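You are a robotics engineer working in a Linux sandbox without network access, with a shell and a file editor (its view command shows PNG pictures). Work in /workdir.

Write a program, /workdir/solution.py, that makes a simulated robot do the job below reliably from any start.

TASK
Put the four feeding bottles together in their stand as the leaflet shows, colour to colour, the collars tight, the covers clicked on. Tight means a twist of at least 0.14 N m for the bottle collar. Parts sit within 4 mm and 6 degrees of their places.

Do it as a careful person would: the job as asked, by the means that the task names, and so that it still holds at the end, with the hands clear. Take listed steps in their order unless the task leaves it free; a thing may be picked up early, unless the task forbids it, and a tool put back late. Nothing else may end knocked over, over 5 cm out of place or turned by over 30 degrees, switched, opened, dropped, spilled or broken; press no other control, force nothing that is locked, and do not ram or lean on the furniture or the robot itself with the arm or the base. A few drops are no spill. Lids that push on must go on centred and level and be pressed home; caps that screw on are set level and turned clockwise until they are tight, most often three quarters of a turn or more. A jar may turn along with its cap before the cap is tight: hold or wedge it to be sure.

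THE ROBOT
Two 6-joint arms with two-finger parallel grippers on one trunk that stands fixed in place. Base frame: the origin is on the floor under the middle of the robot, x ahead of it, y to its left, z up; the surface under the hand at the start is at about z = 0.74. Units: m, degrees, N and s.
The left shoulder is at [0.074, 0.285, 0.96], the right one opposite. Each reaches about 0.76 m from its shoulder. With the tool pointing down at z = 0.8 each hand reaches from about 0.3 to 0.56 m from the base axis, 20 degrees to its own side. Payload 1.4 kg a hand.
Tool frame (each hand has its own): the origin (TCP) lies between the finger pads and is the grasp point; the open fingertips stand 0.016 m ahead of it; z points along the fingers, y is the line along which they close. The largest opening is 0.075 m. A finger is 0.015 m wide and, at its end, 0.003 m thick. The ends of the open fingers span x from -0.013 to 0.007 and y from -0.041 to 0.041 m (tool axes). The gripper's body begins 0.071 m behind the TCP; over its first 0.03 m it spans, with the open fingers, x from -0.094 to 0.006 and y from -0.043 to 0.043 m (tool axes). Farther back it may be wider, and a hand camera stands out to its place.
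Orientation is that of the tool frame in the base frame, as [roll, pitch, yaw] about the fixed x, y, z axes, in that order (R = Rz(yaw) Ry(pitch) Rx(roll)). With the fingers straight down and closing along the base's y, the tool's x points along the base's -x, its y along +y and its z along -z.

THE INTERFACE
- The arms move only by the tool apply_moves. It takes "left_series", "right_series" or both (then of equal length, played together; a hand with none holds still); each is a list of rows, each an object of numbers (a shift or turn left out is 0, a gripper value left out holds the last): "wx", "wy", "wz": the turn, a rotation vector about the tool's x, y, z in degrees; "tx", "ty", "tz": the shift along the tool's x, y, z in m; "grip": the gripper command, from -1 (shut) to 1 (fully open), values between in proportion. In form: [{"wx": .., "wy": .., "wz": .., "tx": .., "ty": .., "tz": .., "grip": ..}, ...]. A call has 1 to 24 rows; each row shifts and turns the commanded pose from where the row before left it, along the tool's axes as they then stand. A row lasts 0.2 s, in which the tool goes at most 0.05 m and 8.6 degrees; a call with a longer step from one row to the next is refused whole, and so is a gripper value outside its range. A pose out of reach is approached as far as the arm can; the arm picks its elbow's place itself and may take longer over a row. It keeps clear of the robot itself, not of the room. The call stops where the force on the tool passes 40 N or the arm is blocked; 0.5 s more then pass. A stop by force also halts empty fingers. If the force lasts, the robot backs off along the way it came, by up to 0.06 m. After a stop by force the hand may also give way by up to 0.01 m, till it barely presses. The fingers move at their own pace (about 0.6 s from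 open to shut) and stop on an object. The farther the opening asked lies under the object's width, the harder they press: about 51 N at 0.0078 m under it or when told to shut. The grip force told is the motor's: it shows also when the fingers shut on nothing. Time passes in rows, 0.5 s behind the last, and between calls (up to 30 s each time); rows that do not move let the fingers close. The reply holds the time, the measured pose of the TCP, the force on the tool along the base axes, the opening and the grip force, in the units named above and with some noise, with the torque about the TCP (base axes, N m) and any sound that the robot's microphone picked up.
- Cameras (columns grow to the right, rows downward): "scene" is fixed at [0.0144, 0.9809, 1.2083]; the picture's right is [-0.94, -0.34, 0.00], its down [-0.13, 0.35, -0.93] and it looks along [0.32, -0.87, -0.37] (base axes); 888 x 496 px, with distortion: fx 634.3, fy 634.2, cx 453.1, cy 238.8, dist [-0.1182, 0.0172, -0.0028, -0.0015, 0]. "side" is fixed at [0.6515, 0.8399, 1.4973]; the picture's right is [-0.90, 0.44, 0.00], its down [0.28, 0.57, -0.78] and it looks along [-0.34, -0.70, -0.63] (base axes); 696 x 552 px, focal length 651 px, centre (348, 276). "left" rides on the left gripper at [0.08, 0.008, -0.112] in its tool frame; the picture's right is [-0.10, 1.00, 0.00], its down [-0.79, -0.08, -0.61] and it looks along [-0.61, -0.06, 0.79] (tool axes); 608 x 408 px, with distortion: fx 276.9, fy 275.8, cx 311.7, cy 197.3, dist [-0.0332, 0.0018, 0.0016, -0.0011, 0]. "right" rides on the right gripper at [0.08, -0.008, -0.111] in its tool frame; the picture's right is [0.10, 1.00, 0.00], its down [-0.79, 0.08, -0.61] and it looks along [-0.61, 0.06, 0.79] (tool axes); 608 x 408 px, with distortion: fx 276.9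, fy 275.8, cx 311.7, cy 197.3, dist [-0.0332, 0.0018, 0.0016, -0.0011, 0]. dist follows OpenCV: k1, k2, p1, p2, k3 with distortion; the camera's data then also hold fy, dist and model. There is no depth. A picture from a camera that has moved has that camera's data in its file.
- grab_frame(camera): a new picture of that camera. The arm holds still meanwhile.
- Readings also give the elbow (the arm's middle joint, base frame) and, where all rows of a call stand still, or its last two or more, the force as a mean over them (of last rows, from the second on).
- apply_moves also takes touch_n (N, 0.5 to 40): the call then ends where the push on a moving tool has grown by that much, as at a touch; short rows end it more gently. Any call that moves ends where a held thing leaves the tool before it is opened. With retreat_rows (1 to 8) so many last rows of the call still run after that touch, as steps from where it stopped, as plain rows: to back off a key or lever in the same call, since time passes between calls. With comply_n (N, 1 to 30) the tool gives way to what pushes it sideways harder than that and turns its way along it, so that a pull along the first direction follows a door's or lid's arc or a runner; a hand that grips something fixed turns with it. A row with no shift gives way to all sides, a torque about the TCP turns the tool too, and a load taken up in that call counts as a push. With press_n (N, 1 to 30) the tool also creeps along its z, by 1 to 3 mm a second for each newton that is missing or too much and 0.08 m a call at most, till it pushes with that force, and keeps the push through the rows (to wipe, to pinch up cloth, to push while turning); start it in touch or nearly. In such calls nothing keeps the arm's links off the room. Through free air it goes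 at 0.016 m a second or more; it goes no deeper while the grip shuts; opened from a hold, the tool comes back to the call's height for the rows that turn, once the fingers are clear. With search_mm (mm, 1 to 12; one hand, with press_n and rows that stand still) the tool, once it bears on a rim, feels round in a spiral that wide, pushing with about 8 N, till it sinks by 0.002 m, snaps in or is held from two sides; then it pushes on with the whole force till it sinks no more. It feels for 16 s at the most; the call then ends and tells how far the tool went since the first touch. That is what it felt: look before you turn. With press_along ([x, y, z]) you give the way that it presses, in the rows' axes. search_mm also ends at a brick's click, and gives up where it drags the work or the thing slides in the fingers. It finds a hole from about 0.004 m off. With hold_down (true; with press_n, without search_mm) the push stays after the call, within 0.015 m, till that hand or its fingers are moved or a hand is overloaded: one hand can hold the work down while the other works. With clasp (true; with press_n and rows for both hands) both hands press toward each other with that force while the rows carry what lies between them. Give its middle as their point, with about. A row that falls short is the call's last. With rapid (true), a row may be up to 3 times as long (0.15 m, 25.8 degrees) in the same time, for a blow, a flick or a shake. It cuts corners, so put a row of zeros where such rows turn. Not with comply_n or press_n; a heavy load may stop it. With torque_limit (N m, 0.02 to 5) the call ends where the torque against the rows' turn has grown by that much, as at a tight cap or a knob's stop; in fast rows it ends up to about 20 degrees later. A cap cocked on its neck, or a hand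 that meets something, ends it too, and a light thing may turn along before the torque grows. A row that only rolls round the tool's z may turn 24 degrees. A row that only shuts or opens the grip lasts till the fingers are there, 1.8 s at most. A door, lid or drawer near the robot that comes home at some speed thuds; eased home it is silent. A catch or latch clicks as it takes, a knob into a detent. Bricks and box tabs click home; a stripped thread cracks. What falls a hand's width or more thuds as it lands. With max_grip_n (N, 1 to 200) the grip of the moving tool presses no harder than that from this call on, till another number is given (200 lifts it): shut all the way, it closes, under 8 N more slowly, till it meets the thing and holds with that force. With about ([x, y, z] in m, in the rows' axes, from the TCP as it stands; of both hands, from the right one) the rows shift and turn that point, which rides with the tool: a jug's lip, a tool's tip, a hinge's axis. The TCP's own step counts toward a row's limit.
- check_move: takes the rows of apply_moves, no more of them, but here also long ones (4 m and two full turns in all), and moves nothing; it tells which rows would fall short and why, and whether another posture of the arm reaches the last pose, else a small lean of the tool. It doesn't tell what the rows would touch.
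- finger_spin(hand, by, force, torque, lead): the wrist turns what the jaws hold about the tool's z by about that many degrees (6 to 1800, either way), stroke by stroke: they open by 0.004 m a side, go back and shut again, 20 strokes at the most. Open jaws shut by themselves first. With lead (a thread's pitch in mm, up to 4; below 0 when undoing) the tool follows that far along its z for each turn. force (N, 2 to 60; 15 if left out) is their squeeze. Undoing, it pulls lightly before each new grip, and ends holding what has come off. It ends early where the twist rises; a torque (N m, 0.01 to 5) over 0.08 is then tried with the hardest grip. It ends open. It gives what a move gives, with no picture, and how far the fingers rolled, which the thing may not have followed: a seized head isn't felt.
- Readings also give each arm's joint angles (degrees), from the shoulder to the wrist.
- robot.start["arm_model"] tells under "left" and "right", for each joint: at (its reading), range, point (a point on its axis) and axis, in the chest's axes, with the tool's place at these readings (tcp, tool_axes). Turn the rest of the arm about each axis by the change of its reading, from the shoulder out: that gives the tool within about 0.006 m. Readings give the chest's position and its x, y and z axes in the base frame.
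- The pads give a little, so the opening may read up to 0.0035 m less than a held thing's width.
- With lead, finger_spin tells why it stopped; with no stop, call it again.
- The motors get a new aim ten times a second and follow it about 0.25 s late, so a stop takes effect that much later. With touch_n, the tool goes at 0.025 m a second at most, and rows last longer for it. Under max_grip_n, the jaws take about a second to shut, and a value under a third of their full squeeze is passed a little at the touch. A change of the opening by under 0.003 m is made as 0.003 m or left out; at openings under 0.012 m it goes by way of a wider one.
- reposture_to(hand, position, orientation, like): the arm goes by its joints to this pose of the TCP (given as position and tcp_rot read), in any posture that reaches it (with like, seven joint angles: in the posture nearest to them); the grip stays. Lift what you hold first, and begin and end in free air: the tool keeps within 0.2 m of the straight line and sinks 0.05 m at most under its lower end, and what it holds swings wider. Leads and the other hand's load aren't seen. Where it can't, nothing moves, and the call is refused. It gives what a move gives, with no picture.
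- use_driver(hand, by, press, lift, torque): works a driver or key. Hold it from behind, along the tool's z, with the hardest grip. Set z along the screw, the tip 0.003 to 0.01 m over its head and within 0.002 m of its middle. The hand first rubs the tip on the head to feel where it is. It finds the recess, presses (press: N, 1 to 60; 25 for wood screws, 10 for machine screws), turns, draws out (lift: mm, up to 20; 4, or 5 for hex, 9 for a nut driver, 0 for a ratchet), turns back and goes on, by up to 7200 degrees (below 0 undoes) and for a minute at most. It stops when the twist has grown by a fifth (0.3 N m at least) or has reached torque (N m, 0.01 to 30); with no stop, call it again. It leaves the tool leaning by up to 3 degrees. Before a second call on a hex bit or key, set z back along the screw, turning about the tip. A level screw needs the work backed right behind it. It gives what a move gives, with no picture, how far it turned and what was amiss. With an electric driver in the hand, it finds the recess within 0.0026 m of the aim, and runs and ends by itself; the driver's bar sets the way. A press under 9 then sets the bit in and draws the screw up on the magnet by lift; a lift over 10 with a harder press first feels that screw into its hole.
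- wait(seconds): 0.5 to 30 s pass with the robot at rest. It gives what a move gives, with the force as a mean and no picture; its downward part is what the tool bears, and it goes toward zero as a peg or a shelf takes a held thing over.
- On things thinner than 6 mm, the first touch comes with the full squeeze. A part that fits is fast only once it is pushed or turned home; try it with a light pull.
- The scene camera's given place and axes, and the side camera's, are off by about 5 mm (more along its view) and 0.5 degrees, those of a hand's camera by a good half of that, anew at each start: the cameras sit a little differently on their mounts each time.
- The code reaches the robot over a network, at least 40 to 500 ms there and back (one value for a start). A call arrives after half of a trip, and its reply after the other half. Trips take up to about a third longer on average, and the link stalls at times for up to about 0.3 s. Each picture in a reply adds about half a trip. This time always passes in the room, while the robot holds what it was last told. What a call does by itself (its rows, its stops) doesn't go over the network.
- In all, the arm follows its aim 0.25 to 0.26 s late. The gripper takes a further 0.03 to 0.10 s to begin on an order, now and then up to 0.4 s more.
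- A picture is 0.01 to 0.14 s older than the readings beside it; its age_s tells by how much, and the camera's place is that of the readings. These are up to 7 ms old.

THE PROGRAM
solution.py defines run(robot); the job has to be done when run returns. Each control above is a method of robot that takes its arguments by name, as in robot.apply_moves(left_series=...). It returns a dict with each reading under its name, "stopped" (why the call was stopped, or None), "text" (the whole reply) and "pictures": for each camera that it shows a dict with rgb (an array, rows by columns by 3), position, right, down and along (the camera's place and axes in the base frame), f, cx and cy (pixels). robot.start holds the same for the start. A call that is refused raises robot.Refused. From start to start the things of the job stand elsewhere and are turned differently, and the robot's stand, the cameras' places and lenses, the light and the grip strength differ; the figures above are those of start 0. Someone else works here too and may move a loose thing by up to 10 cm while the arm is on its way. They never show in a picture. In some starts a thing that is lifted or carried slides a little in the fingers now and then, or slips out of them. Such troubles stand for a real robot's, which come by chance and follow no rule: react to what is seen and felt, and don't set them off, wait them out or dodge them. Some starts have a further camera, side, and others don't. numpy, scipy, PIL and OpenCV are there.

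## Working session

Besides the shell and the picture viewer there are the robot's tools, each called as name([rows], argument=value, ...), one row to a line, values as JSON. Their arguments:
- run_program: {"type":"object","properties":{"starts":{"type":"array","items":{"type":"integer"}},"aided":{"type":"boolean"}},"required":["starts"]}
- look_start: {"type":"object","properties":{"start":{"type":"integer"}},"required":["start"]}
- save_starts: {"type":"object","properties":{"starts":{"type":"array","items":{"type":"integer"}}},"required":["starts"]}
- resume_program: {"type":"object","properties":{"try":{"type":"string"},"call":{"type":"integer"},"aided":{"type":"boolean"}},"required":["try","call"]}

Start 0 reads:
time_s: 0.0
left_position: [0.2728, 0.0211, 0.9613]
left_tcp_rot: [-179.9, 0.3, 179.9]
left_force: [0.6, -0.6, -0.8]
left_torque: [-0.03, 0.0, 0.0]
left_finger_gap: 0.0749
left_gripper_force: 0.1
left_joint angles: [47.4, 23.7, 0.0, 80.1, 76.0, 90.2, 47.3]
left_elbow: [0.145, 0.2073, 1.202]
right_position: [0.3977, -0.3006, 0.9591]
right_tcp_rot: [179.8, -0.2, 179.9]
right_force: [0.6, -0.8, -0.2]
right_torque: [0.02, 0.02, 0.0]
right_finger_gap: 0.0749
right_gripper_force: 0.1
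right_joint angles: [-0.2, 24.6, 0.0, 79.3, 76.2, 89.8, -0.1]
right_elbow: [0.19, -0.3001, 1.2001]
chest position: [-0.0, 0.0001, 0.9601]
chest axes: [[1.0, 0.0, 0.0], [0.0, 1.0, 0.0], [0.0, 0.0, 1.0]]
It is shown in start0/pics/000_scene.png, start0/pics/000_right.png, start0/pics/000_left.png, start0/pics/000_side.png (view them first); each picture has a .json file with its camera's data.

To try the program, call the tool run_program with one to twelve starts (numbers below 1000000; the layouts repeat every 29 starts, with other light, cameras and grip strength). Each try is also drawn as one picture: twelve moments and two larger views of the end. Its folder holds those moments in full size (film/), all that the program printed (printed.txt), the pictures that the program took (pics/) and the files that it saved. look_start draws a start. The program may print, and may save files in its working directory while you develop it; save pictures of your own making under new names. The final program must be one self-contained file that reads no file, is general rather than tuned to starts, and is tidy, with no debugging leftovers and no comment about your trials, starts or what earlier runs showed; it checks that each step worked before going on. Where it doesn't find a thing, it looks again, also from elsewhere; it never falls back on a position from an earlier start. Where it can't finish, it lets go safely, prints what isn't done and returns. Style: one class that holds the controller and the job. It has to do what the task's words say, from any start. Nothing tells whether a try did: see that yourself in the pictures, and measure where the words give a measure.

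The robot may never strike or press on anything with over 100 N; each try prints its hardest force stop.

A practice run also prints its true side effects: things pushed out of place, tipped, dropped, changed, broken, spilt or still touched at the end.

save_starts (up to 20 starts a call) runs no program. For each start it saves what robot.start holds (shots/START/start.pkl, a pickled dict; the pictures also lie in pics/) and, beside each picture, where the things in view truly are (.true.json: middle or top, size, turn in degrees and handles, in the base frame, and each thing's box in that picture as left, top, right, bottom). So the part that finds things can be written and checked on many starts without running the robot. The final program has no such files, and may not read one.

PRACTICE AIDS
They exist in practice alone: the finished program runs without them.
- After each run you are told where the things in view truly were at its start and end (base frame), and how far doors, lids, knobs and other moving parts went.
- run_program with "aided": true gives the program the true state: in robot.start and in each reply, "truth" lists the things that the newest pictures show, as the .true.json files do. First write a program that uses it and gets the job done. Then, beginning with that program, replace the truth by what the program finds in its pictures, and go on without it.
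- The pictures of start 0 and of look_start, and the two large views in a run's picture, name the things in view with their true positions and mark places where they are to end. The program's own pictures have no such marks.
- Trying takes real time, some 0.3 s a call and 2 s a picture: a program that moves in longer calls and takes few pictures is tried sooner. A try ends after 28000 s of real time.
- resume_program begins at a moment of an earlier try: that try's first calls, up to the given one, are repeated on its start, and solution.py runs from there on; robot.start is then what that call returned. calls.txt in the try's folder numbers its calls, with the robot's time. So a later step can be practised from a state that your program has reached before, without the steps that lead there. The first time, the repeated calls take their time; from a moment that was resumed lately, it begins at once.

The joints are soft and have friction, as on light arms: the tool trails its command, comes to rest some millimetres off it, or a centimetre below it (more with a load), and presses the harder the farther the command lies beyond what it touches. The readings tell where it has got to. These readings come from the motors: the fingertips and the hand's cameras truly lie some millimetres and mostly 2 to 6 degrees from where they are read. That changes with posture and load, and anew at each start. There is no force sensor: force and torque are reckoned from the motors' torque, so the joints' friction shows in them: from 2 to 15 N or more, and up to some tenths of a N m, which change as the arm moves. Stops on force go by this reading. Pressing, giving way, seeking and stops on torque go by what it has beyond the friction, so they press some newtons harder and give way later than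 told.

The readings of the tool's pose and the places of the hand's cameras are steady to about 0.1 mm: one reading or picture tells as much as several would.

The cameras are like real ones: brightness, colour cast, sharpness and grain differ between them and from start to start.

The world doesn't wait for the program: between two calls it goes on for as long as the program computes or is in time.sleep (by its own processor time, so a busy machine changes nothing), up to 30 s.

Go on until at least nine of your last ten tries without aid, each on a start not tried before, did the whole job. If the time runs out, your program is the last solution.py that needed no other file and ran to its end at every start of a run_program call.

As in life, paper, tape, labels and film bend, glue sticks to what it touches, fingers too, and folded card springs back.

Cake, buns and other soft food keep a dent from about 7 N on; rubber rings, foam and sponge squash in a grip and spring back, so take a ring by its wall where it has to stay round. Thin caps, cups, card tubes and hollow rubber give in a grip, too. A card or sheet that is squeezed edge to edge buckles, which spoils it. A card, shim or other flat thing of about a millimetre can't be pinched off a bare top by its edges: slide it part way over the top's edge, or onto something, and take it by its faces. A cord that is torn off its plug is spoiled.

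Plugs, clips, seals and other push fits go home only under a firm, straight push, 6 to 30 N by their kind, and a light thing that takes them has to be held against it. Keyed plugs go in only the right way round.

```bash
cd /workdir; ls -laR . | head -50; for f in start0/pics/*.json; do echo $f; cat $f; echo; done; nproc; free -g; python3 -c "import cv2,scipy,numpy;print(cv2.__version__,scipy.__version__,numpy.__version__)"; pip list 2>/dev/null
```

```text
.:
total 16
drwxr-xr-x  4 agent agent 4096 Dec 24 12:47 .
drwxr-xr-x 22 root  root  4096 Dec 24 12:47 ..
drwxr-xr-x  2 agent agent 4096 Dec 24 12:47 pics
drwxr-xr-x  3 agent agent 4096 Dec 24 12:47 start0

./pics:
total 8
drwxr-xr-x 2 agent agent 4096 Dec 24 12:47 .
drwxr-xr-x 4 agent agent 4096 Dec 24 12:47 ..

./start0:
total 12
drwxr-xr-x 3 agent agent 4096 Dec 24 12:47 .
drwxr-xr-x 4 agent agent 4096 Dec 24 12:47 ..
drwxr-xr-x 2 agent agent 4096 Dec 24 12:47 pics

./start0/pics:
total 1960
drwxr-xr-x 2 agent agent   4096 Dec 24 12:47 .
drwxr-xr-x 3 agent agent   4096 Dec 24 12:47 ..
-rw-r--r-- 1 agent agent    277 Jan  1  1970 000_left.json
-rw-r--r-- 1 agent agent 327913 Jan  1  1970 000_left.png
-rw-r--r-- 1 agent agent    275 Jan  1  1970 000_right.json
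-rw-r--r-- 1 agent agent 378780 Jan  1  1970 000_right.png
-rw-r--r-- 1 agent agent    279 Jan  1  1970 000_scene.json
-rw-r--r-- 1 agent agent 603678 Jan  1  1970 000_scene.png
-rw-r--r-- 1 agent agent    196 Jan  1  1970 000_side.json
-rw-r--r-- 1 agent agent 662656 Jan  1  1970 000_side.png
start0/pics/000_left.json
{"position": [0.1914, 0.0296, 1.0719], "right": [0.1001, 0.995, -0.0005], "down": [0.7843, -0.0786, 0.6154], "along": [0.6123, -0.062, -0.7882], "f": 276.9, "cx": 311.7, "cy": 197.3, "fy": 275.8, "dist": [-0.0332, 0.0018, 0.0016, -0.0011, 0], "model": "radial", "age_s": 0.107}
start0/pics/000_right.json
{"position": [0.3177, -0.3083, 1.0711], "right": [-0.0967, 0.9953, 0.0039], "down": [0.7889, 0.0742, 0.61], "along": [0.6068, 0.062, -0.7924], "f": 276.9, "cx": 311.7, "cy": 197.3, "fy": 275.8, "dist": [-0.0332, 0.0018, 0.0016, -0.0011, 0], "model": "radial", "age_s": 0.099}
start0/pics/000_scene.json
{"position": [0.0144, 0.9809, 1.2083], "right": [-0.9389, -0.3441, 0.0], "down": [-0.1284, 0.3504, -0.9278], "along": [0.3192, -0.8711, -0.3732], "f": 634.3, "cx": 453.1, "cy": 238.8, "fy": 634.2, "dist": [-0.1182, 0.0172, -0.0028, -0.0015, 0], "model": "radial", "age_s": 0.083}
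start0/pics/000_side.json
{"position": [0.6515, 0.8399, 1.4973], "right": [-0.8989, 0.4383, 0.0], "down": [0.2767, 0.5675, -0.7755], "along": [-0.3398, -0.697, -0.6314], "f": 650.7, "cx": 348.0, "cy": 276.0, "age_s": 0.09}
2
               total        used        free      shared  buff/cache   available
Mem:               3           0           3           0           0           3
Swap:              0           0           0
4.12.0 1.16.1 2.3.5
```

View /workdir/start0/pics/000_scene.png

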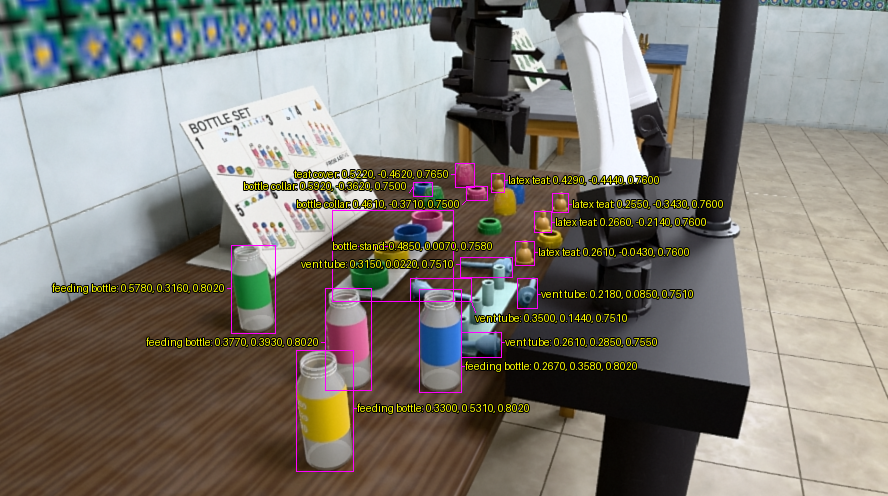

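View /workdir/start0/pics/000_side.png

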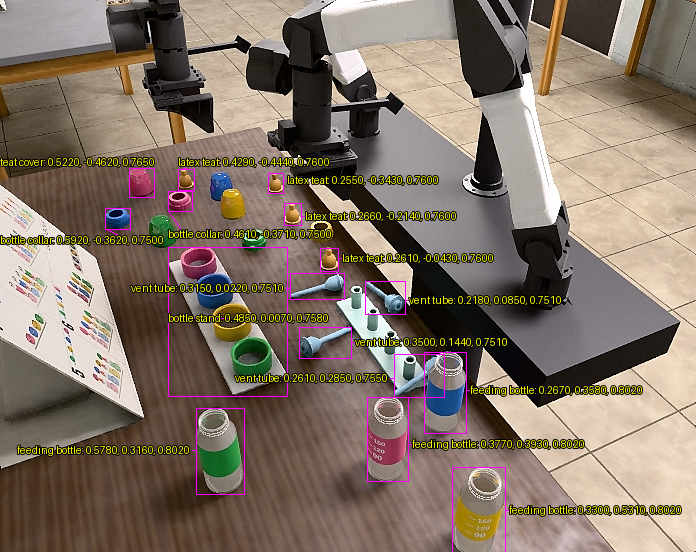

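View /workdir/start0/pics/000_left.png

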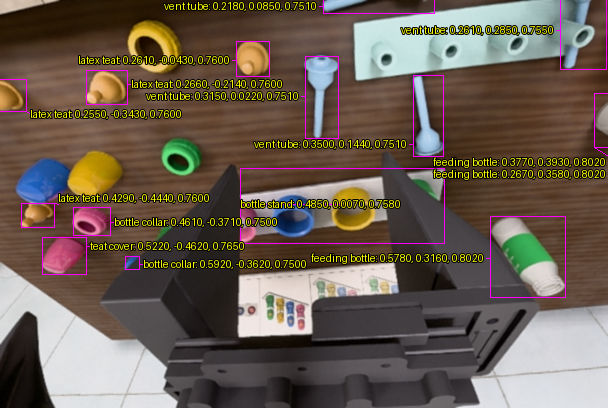

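View /workdir/start0/pics/000_right.png

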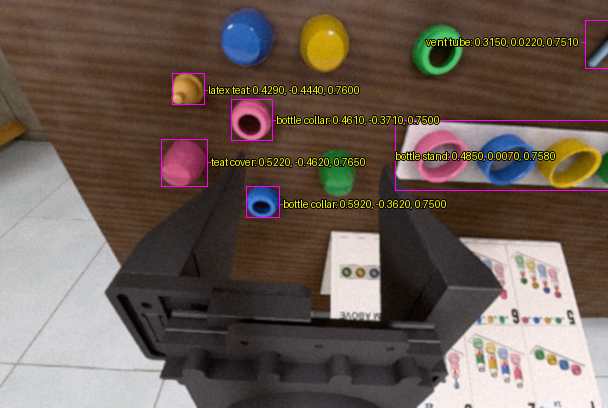

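save_starts(starts=[0,1,2,3,4,5,6,7,8,9,10,11,12,13,14,15,16,17,18,19])

```text
shots/0: start.pkl, pics/000_scene.true.json, pics/000_right.true.json, pics/000_left.true.json, pics/000_side.true.json
shots/1: start.pkl, pics/000_scene.true.json, pics/000_right.true.json, pics/000_left.true.json, pics/000_side.true.json
shots/2: start.pkl, pics/000_scene.true.json, pics/000_right.true.json, pics/000_left.true.json, pics/000_side.true.json
shots/3: start.pkl, pics/000_scene.true.json, pics/000_right.true.json, pics/000_left.true.json, pics/000_side.true.json
shots/4: start.pkl, pics/000_scene.true.json, pics/000_right.true.json, pics/000_left.true.json, pics/000_side.true.json
shots/5: start.pkl, pics/000_scene.true.json, pics/000_right.true.json, pics/000_left.true.json, pics/000_side.true.json
shots/6: start.pkl, pics/000_scene.true.json, pics/000_right.true.json, pics/000_left.true.json, pics/000_side.true.json
shots/7: start.pkl, pics/000_scene.true.json, pics/000_right.true.json, pics/000_left.true.json, pics/000_side.true.json
shots/8: start.pkl, pics/000_scene.true.json, pics/000_right.true.json, pics/000_left.true.json, pics/000_side.true.json
shots/9: start.pkl, pics/000_scene.true.json, pics/000_right.true.json, pics/000_left.true.json, pics/000_side.true.json
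shots/10: start.pkl, pics/000_scene.true.json, pics/000_right.true.json, pics/000_left.true.json, pics/000_side.true.json
shots/11: start.pkl, pics/000_scene.true.json, pics/000_right.true.json, pics/000_left.true.json, pics/000_side.true.json
shots/12: start.pkl, pics/000_scene.true.json, pics/000_right.true.json, pics/000_left.true.json, pics/000_side.true.json
shots/13: start.pkl, pics/000_scene.true.json, pics/000_right.true.json, pics/000_left.true.json, pics/000_side.true.json
shots/14: start.pkl, pics/000_scene.true.json, pics/000_right.true.json, pics/000_left.true.json, pics/000_side.true.json
shots/15: start.pkl, pics/000_scene.true.json, pics/000_right.true.json, pics/000_left.true.json, pics/000_side.true.json
shots/16: start.pkl, pics/000_scene.true.json, pics/000_right.true.json, pics/000_left.true.json, pics/000_side.true.json
shots/17: start.pkl, pics/000_scene.true.json, pics/000_right.true.json, pics/000_left.true.json, pics/000_side.true.json
shots/18: start.pkl, pics/000_scene.true.json, pics/000_right.true.json, pics/000_left.true.json, pics/000_side.true.json
shots/19: start.pkl, pics/000_scene.true.json, pics/000_right.true.json, pics/000_left.true.json, pics/000_side.true.json
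```

```bash
cd /workdir; ls -la shots/0 shots/0/pics; cat shots/0/pics/000_side.true.json; echo; python3 -c "
import pickle
s=pickle.load(open('shots/0/start.pkl','rb'))
for k,v in s.items():
    if k=='pictures':
        for c,p in v.items(): print(c,{a:(b if a!='rgb' else b.shape) for a,b in p.items()})
    else: print(k,':',v)
"
```

```text
shots/0:
total 3888
drwxr-xr-x  3 agent agent    4096 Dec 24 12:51 .
drwxr-xr-x 22 agent agent    4096 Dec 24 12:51 ..
drwxr-xr-x  2 agent agent    4096 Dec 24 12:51 pics
-rw-r--r--  1 agent agent 3967633 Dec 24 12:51 start.pkl

shots/0/pics:
total 1956
drwxr-xr-x 2 agent agent   4096 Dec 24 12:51 .
drwxr-xr-x 3 agent agent   4096 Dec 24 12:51 ..
-rw-r--r-- 1 agent agent    277 Jan  1  1970 000_left.json
-rw-r--r-- 1 agent agent 310675 Jan  1  1970 000_left.png
-rw-r--r-- 1 agent agent   2722 Jan  1  1970 000_left.true.json
-rw-r--r-- 1 agent agent    275 Jan  1  1970 000_right.json
-rw-r--r-- 1 agent agent 395856 Jan  1  1970 000_right.png
-rw-r--r-- 1 agent agent   2477 Jan  1  1970 000_right.true.json
-rw-r--r-- 1 agent agent    279 Jan  1  1970 000_scene.json
-rw-r--r-- 1 agent agent 600150 Jan  1  1970 000_scene.png
-rw-r--r-- 1 agent agent   2771 Jan  1  1970 000_scene.true.json
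-rw-r--r-- 1 agent agent    196 Jan  1  1970 000_side.json
-rw-r--r-- 1 agent agent 651042 Jan  1  1970 000_side.png
-rw-r--r-- 1 agent agent   2771 Jan  1  1970 000_side.true.json
{"time_s": 0.0, "things": [{"name": "bottle stand", "centre": [0.485, 0.007, 0.758], "size": [0.36, 0.088, 0.036], "yaw": 92.0, "tilt": 0, "foot_top_z": [0.74, 0.776], "box": [168, 247, 287, 396]}, {"name": "feeding bottle", "centre": [0.377, 0.393, 0.802], "size": [0.05, 0.05, 0.124], "yaw": 113.0, "tilt": 0, "foot_top_z": [0.74, 0.864], "box": [367, 397, 408, 481]}, {"name": "vent tube", "centre": [0.35, 0.144, 0.751], "size": [0.034, 0.034, 0.098], "yaw": 105.0, "tilt": 82, "foot_top_z": [0.724, 0.778], "box": [299, 327, 351, 358]}, {"name": "latex teat", "centre": [0.261, -0.043, 0.76], "size": [0.034, 0.033, 0.04], "yaw": -26.0, "tilt": 0, "foot_top_z": [0.74, 0.78], "box": [320, 248, 338, 271]}, {"name": "feeding bottle", "centre": [0.267, 0.358, 0.802], "size": [0.05, 0.05, 0.124], "yaw": 8.0, "tilt": 0, "foot_top_z": [0.74, 0.864], "box": [424, 352, 466, 433]}, {"name": "vent tube", "centre": [0.261, 0.285, 0.755], "size": [0.034, 0.034, 0.098], "yaw": -76.0, "tilt": 87, "foot_top_z": [0.732, 0.777], "box": [394, 354, 444, 397]}, {"name": "latex teat", "centre": [0.266, -0.214, 0.76], "size": [0.034, 0.033, 0.04], "yaw": -95.0, "tilt": 0, "foot_top_z": [0.74, 0.78], "box": [284, 203, 301, 225]}, {"name": "feeding bottle", "centre": [0.33, 0.531, 0.802], "size": [0.05, 0.05, 0.124], "yaw": 142.0, "tilt": 0, "foot_top_z": [0.74, 0.864], "box": [452, 467, 505, 552]}, {"name": "vent tube", "centre": [0.315, 0.022, 0.751], "size": [0.034, 0.034, 0.098], "yaw": -99.0, "tilt": 82, "foot_top_z": [0.727, 0.775], "box": [290, 273, 344, 299]}, {"name": "latex teat", "centre": [0.255, -0.343, 0.76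], "size": [0.034, 0.033, 0.04], "yaw": -34.0, "tilt": 0, "foot_top_z": [0.74, 0.78], "box": [268, 173, 283, 193]}, {"name": "feeding bottle", "centre": [0.578, 0.316, 0.802], "size": [0.05, 0.05, 0.124], "yaw": 16.0, "tilt": 0, "foot_top_z": [0.74, 0.864], "box": [196, 408, 244, 494]}, {"name": "vent tube", "centre": [0.218, 0.085, 0.751], "size": [0.034, 0.034, 0.098], "yaw": -172.0, "tilt": 82, "foot_top_z": [0.727, 0.775], "box": [365, 281, 405, 314]}, {"name": "latex teat", "centre": [0.429, -0.444, 0.76], "size": [0.034, 0.033, 0.04], "yaw": -121.0, "tilt": 0, "foot_top_z": [0.74, 0.78], "box": [178, 169, 194, 190]}, {"name": "bottle collar", "centre": [0.461, -0.371, 0.75], "size": [0.048, 0.048, 0.021], "yaw": 150.0, "tilt": 0, "foot_top_z": [0.74, 0.761], "box": [168, 191, 192, 211]}, {"name": "teat cover", "centre": [0.522, -0.462, 0.765], "size": [0.049, 0.049, 0.051], "yaw": -146.0, "tilt": 0, "foot_top_z": [0.74, 0.791], "box": [129, 168, 154, 197]}, {"name": "bottle collar", "centre": [0.592, -0.362, 0.75], "size": [0.048, 0.048, 0.021], "yaw": -1.0, "tilt": 0, "foot_top_z": [0.74, 0.761], "box": [105, 208, 130, 229]}]}
stopped : None
text : time_s: 0.0
left_position: [0.2728, 0.0211, 0.9613]
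left_tcp_rot: [-179.9, 0.3, 179.9]
left_force: [0.6, -0.6, -0.8]
left_torque: [-0.03, 0.0, 0.0]
left_finger_gap: 0.0749
left_gripper_force: 0.1
left_joint angles: [47.4, 23.7, 0.0, 80.1, 76.0, 90.2, 47.3]
left_elbow: [0.145, 0.2073, 1.202]
right_position: [0.3977, -0.3006, 0.9591]
right_tcp_rot: [179.8, -0.2, 179.9]
right_force: [0.6, -0.8, -0.2]
right_torque: [0.02, 0.02, 0.0]
right_finger_gap: 0.0749
right_gripper_force: 0.1
right_joint angles: [-0.2, 24.6, 0.0, 79.3, 76.2, 89.8, -0.1]
right_elbow: [0.19, -0.3001, 1.2001]
chest position: [-0.0, 0.0001, 0.9601]
chest axes: [[1.0, 0.0, 0.0], [0.0, 1.0, 0.0], [0.0, 0.0, 1.0]]
time_s : 0.0
left_position : [0.2728, 0.0211, 0.9613]
left_tcp_rot : [-179.9, 0.3, 179.9]
left_force : [0.6, -0.6, -0.8]
left_torque : [-0.03, 0.0, 0.0]
left_finger_gap : 0.0749
left_gripper_force : 0.1
left_joint angles : [47.4, 23.7, 0.0, 80.1, 76.0, 90.2, 47.3]
left_elbow : [0.145, 0.2073, 1.202]
right_position : [0.3977, -0.3006, 0.9591]
right_tcp_rot : [179.8, -0.2, 179.9]
right_force : [0.6, -0.8, -0.2]
right_torque : [0.02, 0.02, 0.0]
right_finger_gap : 0.0749
right_gripper_force : 0.1
right_joint angles : [-0.2, 24.6, 0.0, 79.3, 76.2, 89.8, -0.1]
right_elbow : [0.19, -0.3001, 1.2001]
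chest position : [-0.0, 0.0001, 0.9601]
chest axes : [[1.0, 0.0, 0.0], [0.0, 1.0, 0.0], [0.0, 0.0, 1.0]]
scene {'position': array([0.0144, 0.9809, 1.2083]), 'right': array([-0.9389, -0.3441,  0.    ]), 'down': array([-0.1284,  0.3504, -0.9278]), 'along': array([ 0.3192, -0.8711, -0.3732]), 'f': 634.3, 'cx': 453.1, 'cy': 238.8, 'fy': 634.2, 'dist': array([-0.1182,  0.0172, -0.0028, -0.0015,  0.    ]), 'model': 'radial', 'age_s': 0.083, 'rgb': (496, 888, 3)}
right {'position': array([ 0.3177, -0.3083,  1.0711]), 'right': array([-0.0967,  0.9953,  0.0039]), 'down': array([0.7889, 0.0742, 0.61  ]), 'along': array([ 0.6068,  0.062 , -0.7924]), 'f': 276.9, 'cx': 311.7, 'cy': 197.3, 'fy': 275.8, 'dist': array([-0.0332,  0.0018,  0.0016, -0.0011,  0.    ]), 'model': 'radial', 'age_s': 0.099, 'rgb': (408, 608, 3)}
left {'position': array([0.1914, 0.0296, 1.0719]), 'right': array([ 1.001e-01,  9.950e-01, -5.000e-04]), 'down': array([ 0.7843, -0.0786,  0.6154]), 'along': array([ 0.6123, -0.062 , -0.7882]), 'f': 276.9, 'cx': 311.7, 'cy': 197.3, 'fy': 275.8, 'dist': array([-0.0332,  0.0018,  0.0016, -0.0011,  0.    ]), 'model': 'radial', 'age_s': 0.107, 'rgb': (408, 608, 3)}
side {'position': array([0.6515, 0.8399, 1.4973]), 'right': array([-0.8989,  0.4383,  0.    ]), 'down': array([ 0.2767,  0.5675, -0.7755]), 'along': array([-0.3398, -0.697 , -0.6314]), 'f': 650.7, 'cx': 348.0, 'cy': 276.0, 'age_s': 0.09, 'rgb': (552, 696, 3)}
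arm_model : {'left': {'at': [47.45, 23.66, 0.0, 80.11, 76.0, 90.16, 47.31], 'range': [[-148.0, 173.0], [-88.0, 118.0], [0.0, 0.0], [2.0, 175.0], [-88.0, 88.0], [2.0, 178.0], [-118.0, 118.0]], 'point': [[0.06, 0.3, -0.0409], [0.0735, 0.2852, 0.0], [0.0735, 0.2852, 0.0], [0.1451, 0.2072, 0.2418], [0.3157, 0.0214, 0.2418], [0.3427, -0.0079, 0.1679], [0.3161, 0.0211, 0.1325]], 'axis': [[0.0, 0.0, -1.0], [0.7367, 0.6762, 0.0], [0.0, 0.0, 0.0], [0.7367, 0.6762, 0.0], [0.7367, 0.6762, 0.0], [0.6762, -0.7367, 0.004], [-0.0047, 0.0011, 1.0]], 'slides': [False, False, False, False, False, False, False], 'tcp': [0.2727, 0.0211, 0.0013], 'tool_axes': [[-1.0, 0.0024, -0.0047], [0.0024, 1.0, -0.0011], [0.0047, -0.0011, -1.0]]}, 'right': {'at': [-0.17, 24.64, 0.0, 79.28, 76.23, 89.83, -0.12], 'range': [[-148.0, 173.0], [-88.0, 118.0], [0.0, 0.0], [2.0, 175.0], [-88.0, 88.0], [2.0, 178.0], [-118.0, 118.0]], 'point': [[0.06, -0.3, -0.0409], [0.08, -0.3, 0.0], [0.08, -0.3, 0.0], [0.1901, -0.3004, 0.24], [0.4423, -0.3011, 0.2393], [0.4816, -0.3013, 0.1652], [0.442, -0.3011, 0.13]], 'axis': [[0.0, 0.0, 1.0], [0.003, 1.0, 0.0], [0.0, 0.0, 0.0], [0.003, 1.0, 0.0], [0.003, 1.0, 0.0], [-1.0, 0.003, 0.0027], [-0.0027, 0.003, -1.0]], 'slides': [False, False, False, False, False, False, False], 'tcp': [0.3977, -0.3006, -0.0009], 'tool_axes': [[-1.0, 0.0009, 0.0027], [0.0009, 1.0, 0.003], [-0.0027, 0.003, -1.0]]}}
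```

save_starts(starts=[20,21,22,23,24,25,26,27,28])

```text
shots/20: start.pkl, pics/000_scene.true.json, pics/000_right.true.json, pics/000_left.true.json, pics/000_side.true.json
shots/21: start.pkl, pics/000_scene.true.json, pics/000_right.true.json, pics/000_left.true.json, pics/000_side.true.json
shots/22: start.pkl, pics/000_scene.true.json, pics/000_right.true.json, pics/000_left.true.json, pics/000_side.true.json
shots/23: start.pkl, pics/000_scene.true.json, pics/000_right.true.json, pics/000_left.true.json, pics/000_side.true.json
shots/24: start.pkl, pics/000_scene.true.json, pics/000_right.true.json, pics/000_left.true.json, pics/000_side.true.json
shots/25: start.pkl, pics/000_scene.true.json, pics/000_right.true.json, pics/000_left.true.json, pics/000_side.true.json
shots/26: start.pkl, pics/000_scene.true.json, pics/000_right.true.json, pics/000_left.true.json, pics/000_side.true.json
shots/27: start.pkl, pics/000_scene.true.json, pics/000_right.true.json, pics/000_left.true.json, pics/000_side.true.json
shots/28: start.pkl, pics/000_scene.true.json, pics/000_right.true.json, pics/000_left.true.json, pics/000_side.true.json
```

```bash
cd /workdir; mkdir -p v tools; cat > tools/up.py <<'E'
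import sys,cv2
# up.py in out x0 y0 x1 y1 scale
a=sys.argv
im=cv2.imread(a[1]); x0,y0,x1,y1=map(int,a[3:7]); s=float(a[7])
cv2.imwrite(a[2],cv2.resize(im[y0:y1,x0:x1],None,fx=s,fy=s,interpolation=cv2.INTER_CUBIC))
E
python3 tools/up.py shots/0/pics/000_scene.png v/a.png 160 70 600 400 3.5
python3 tools/up.py shots/0/pics/000_side.png v/b.png 0 140 540 552 2.8
python3 tools/up.py shots/0/pics/000_left.png v/c.png 0 0 608 408 2.5
for i in $(seq 0 28); do ls shots/$i/pics | grep -c side.png; done | tr '\n' ' '
```

```text
1 1 1 1 1 1 1 1 1 1 1 1 1 1 1 1 1 1 1 1 1 1 1 1 1 1 1 1 1 
```

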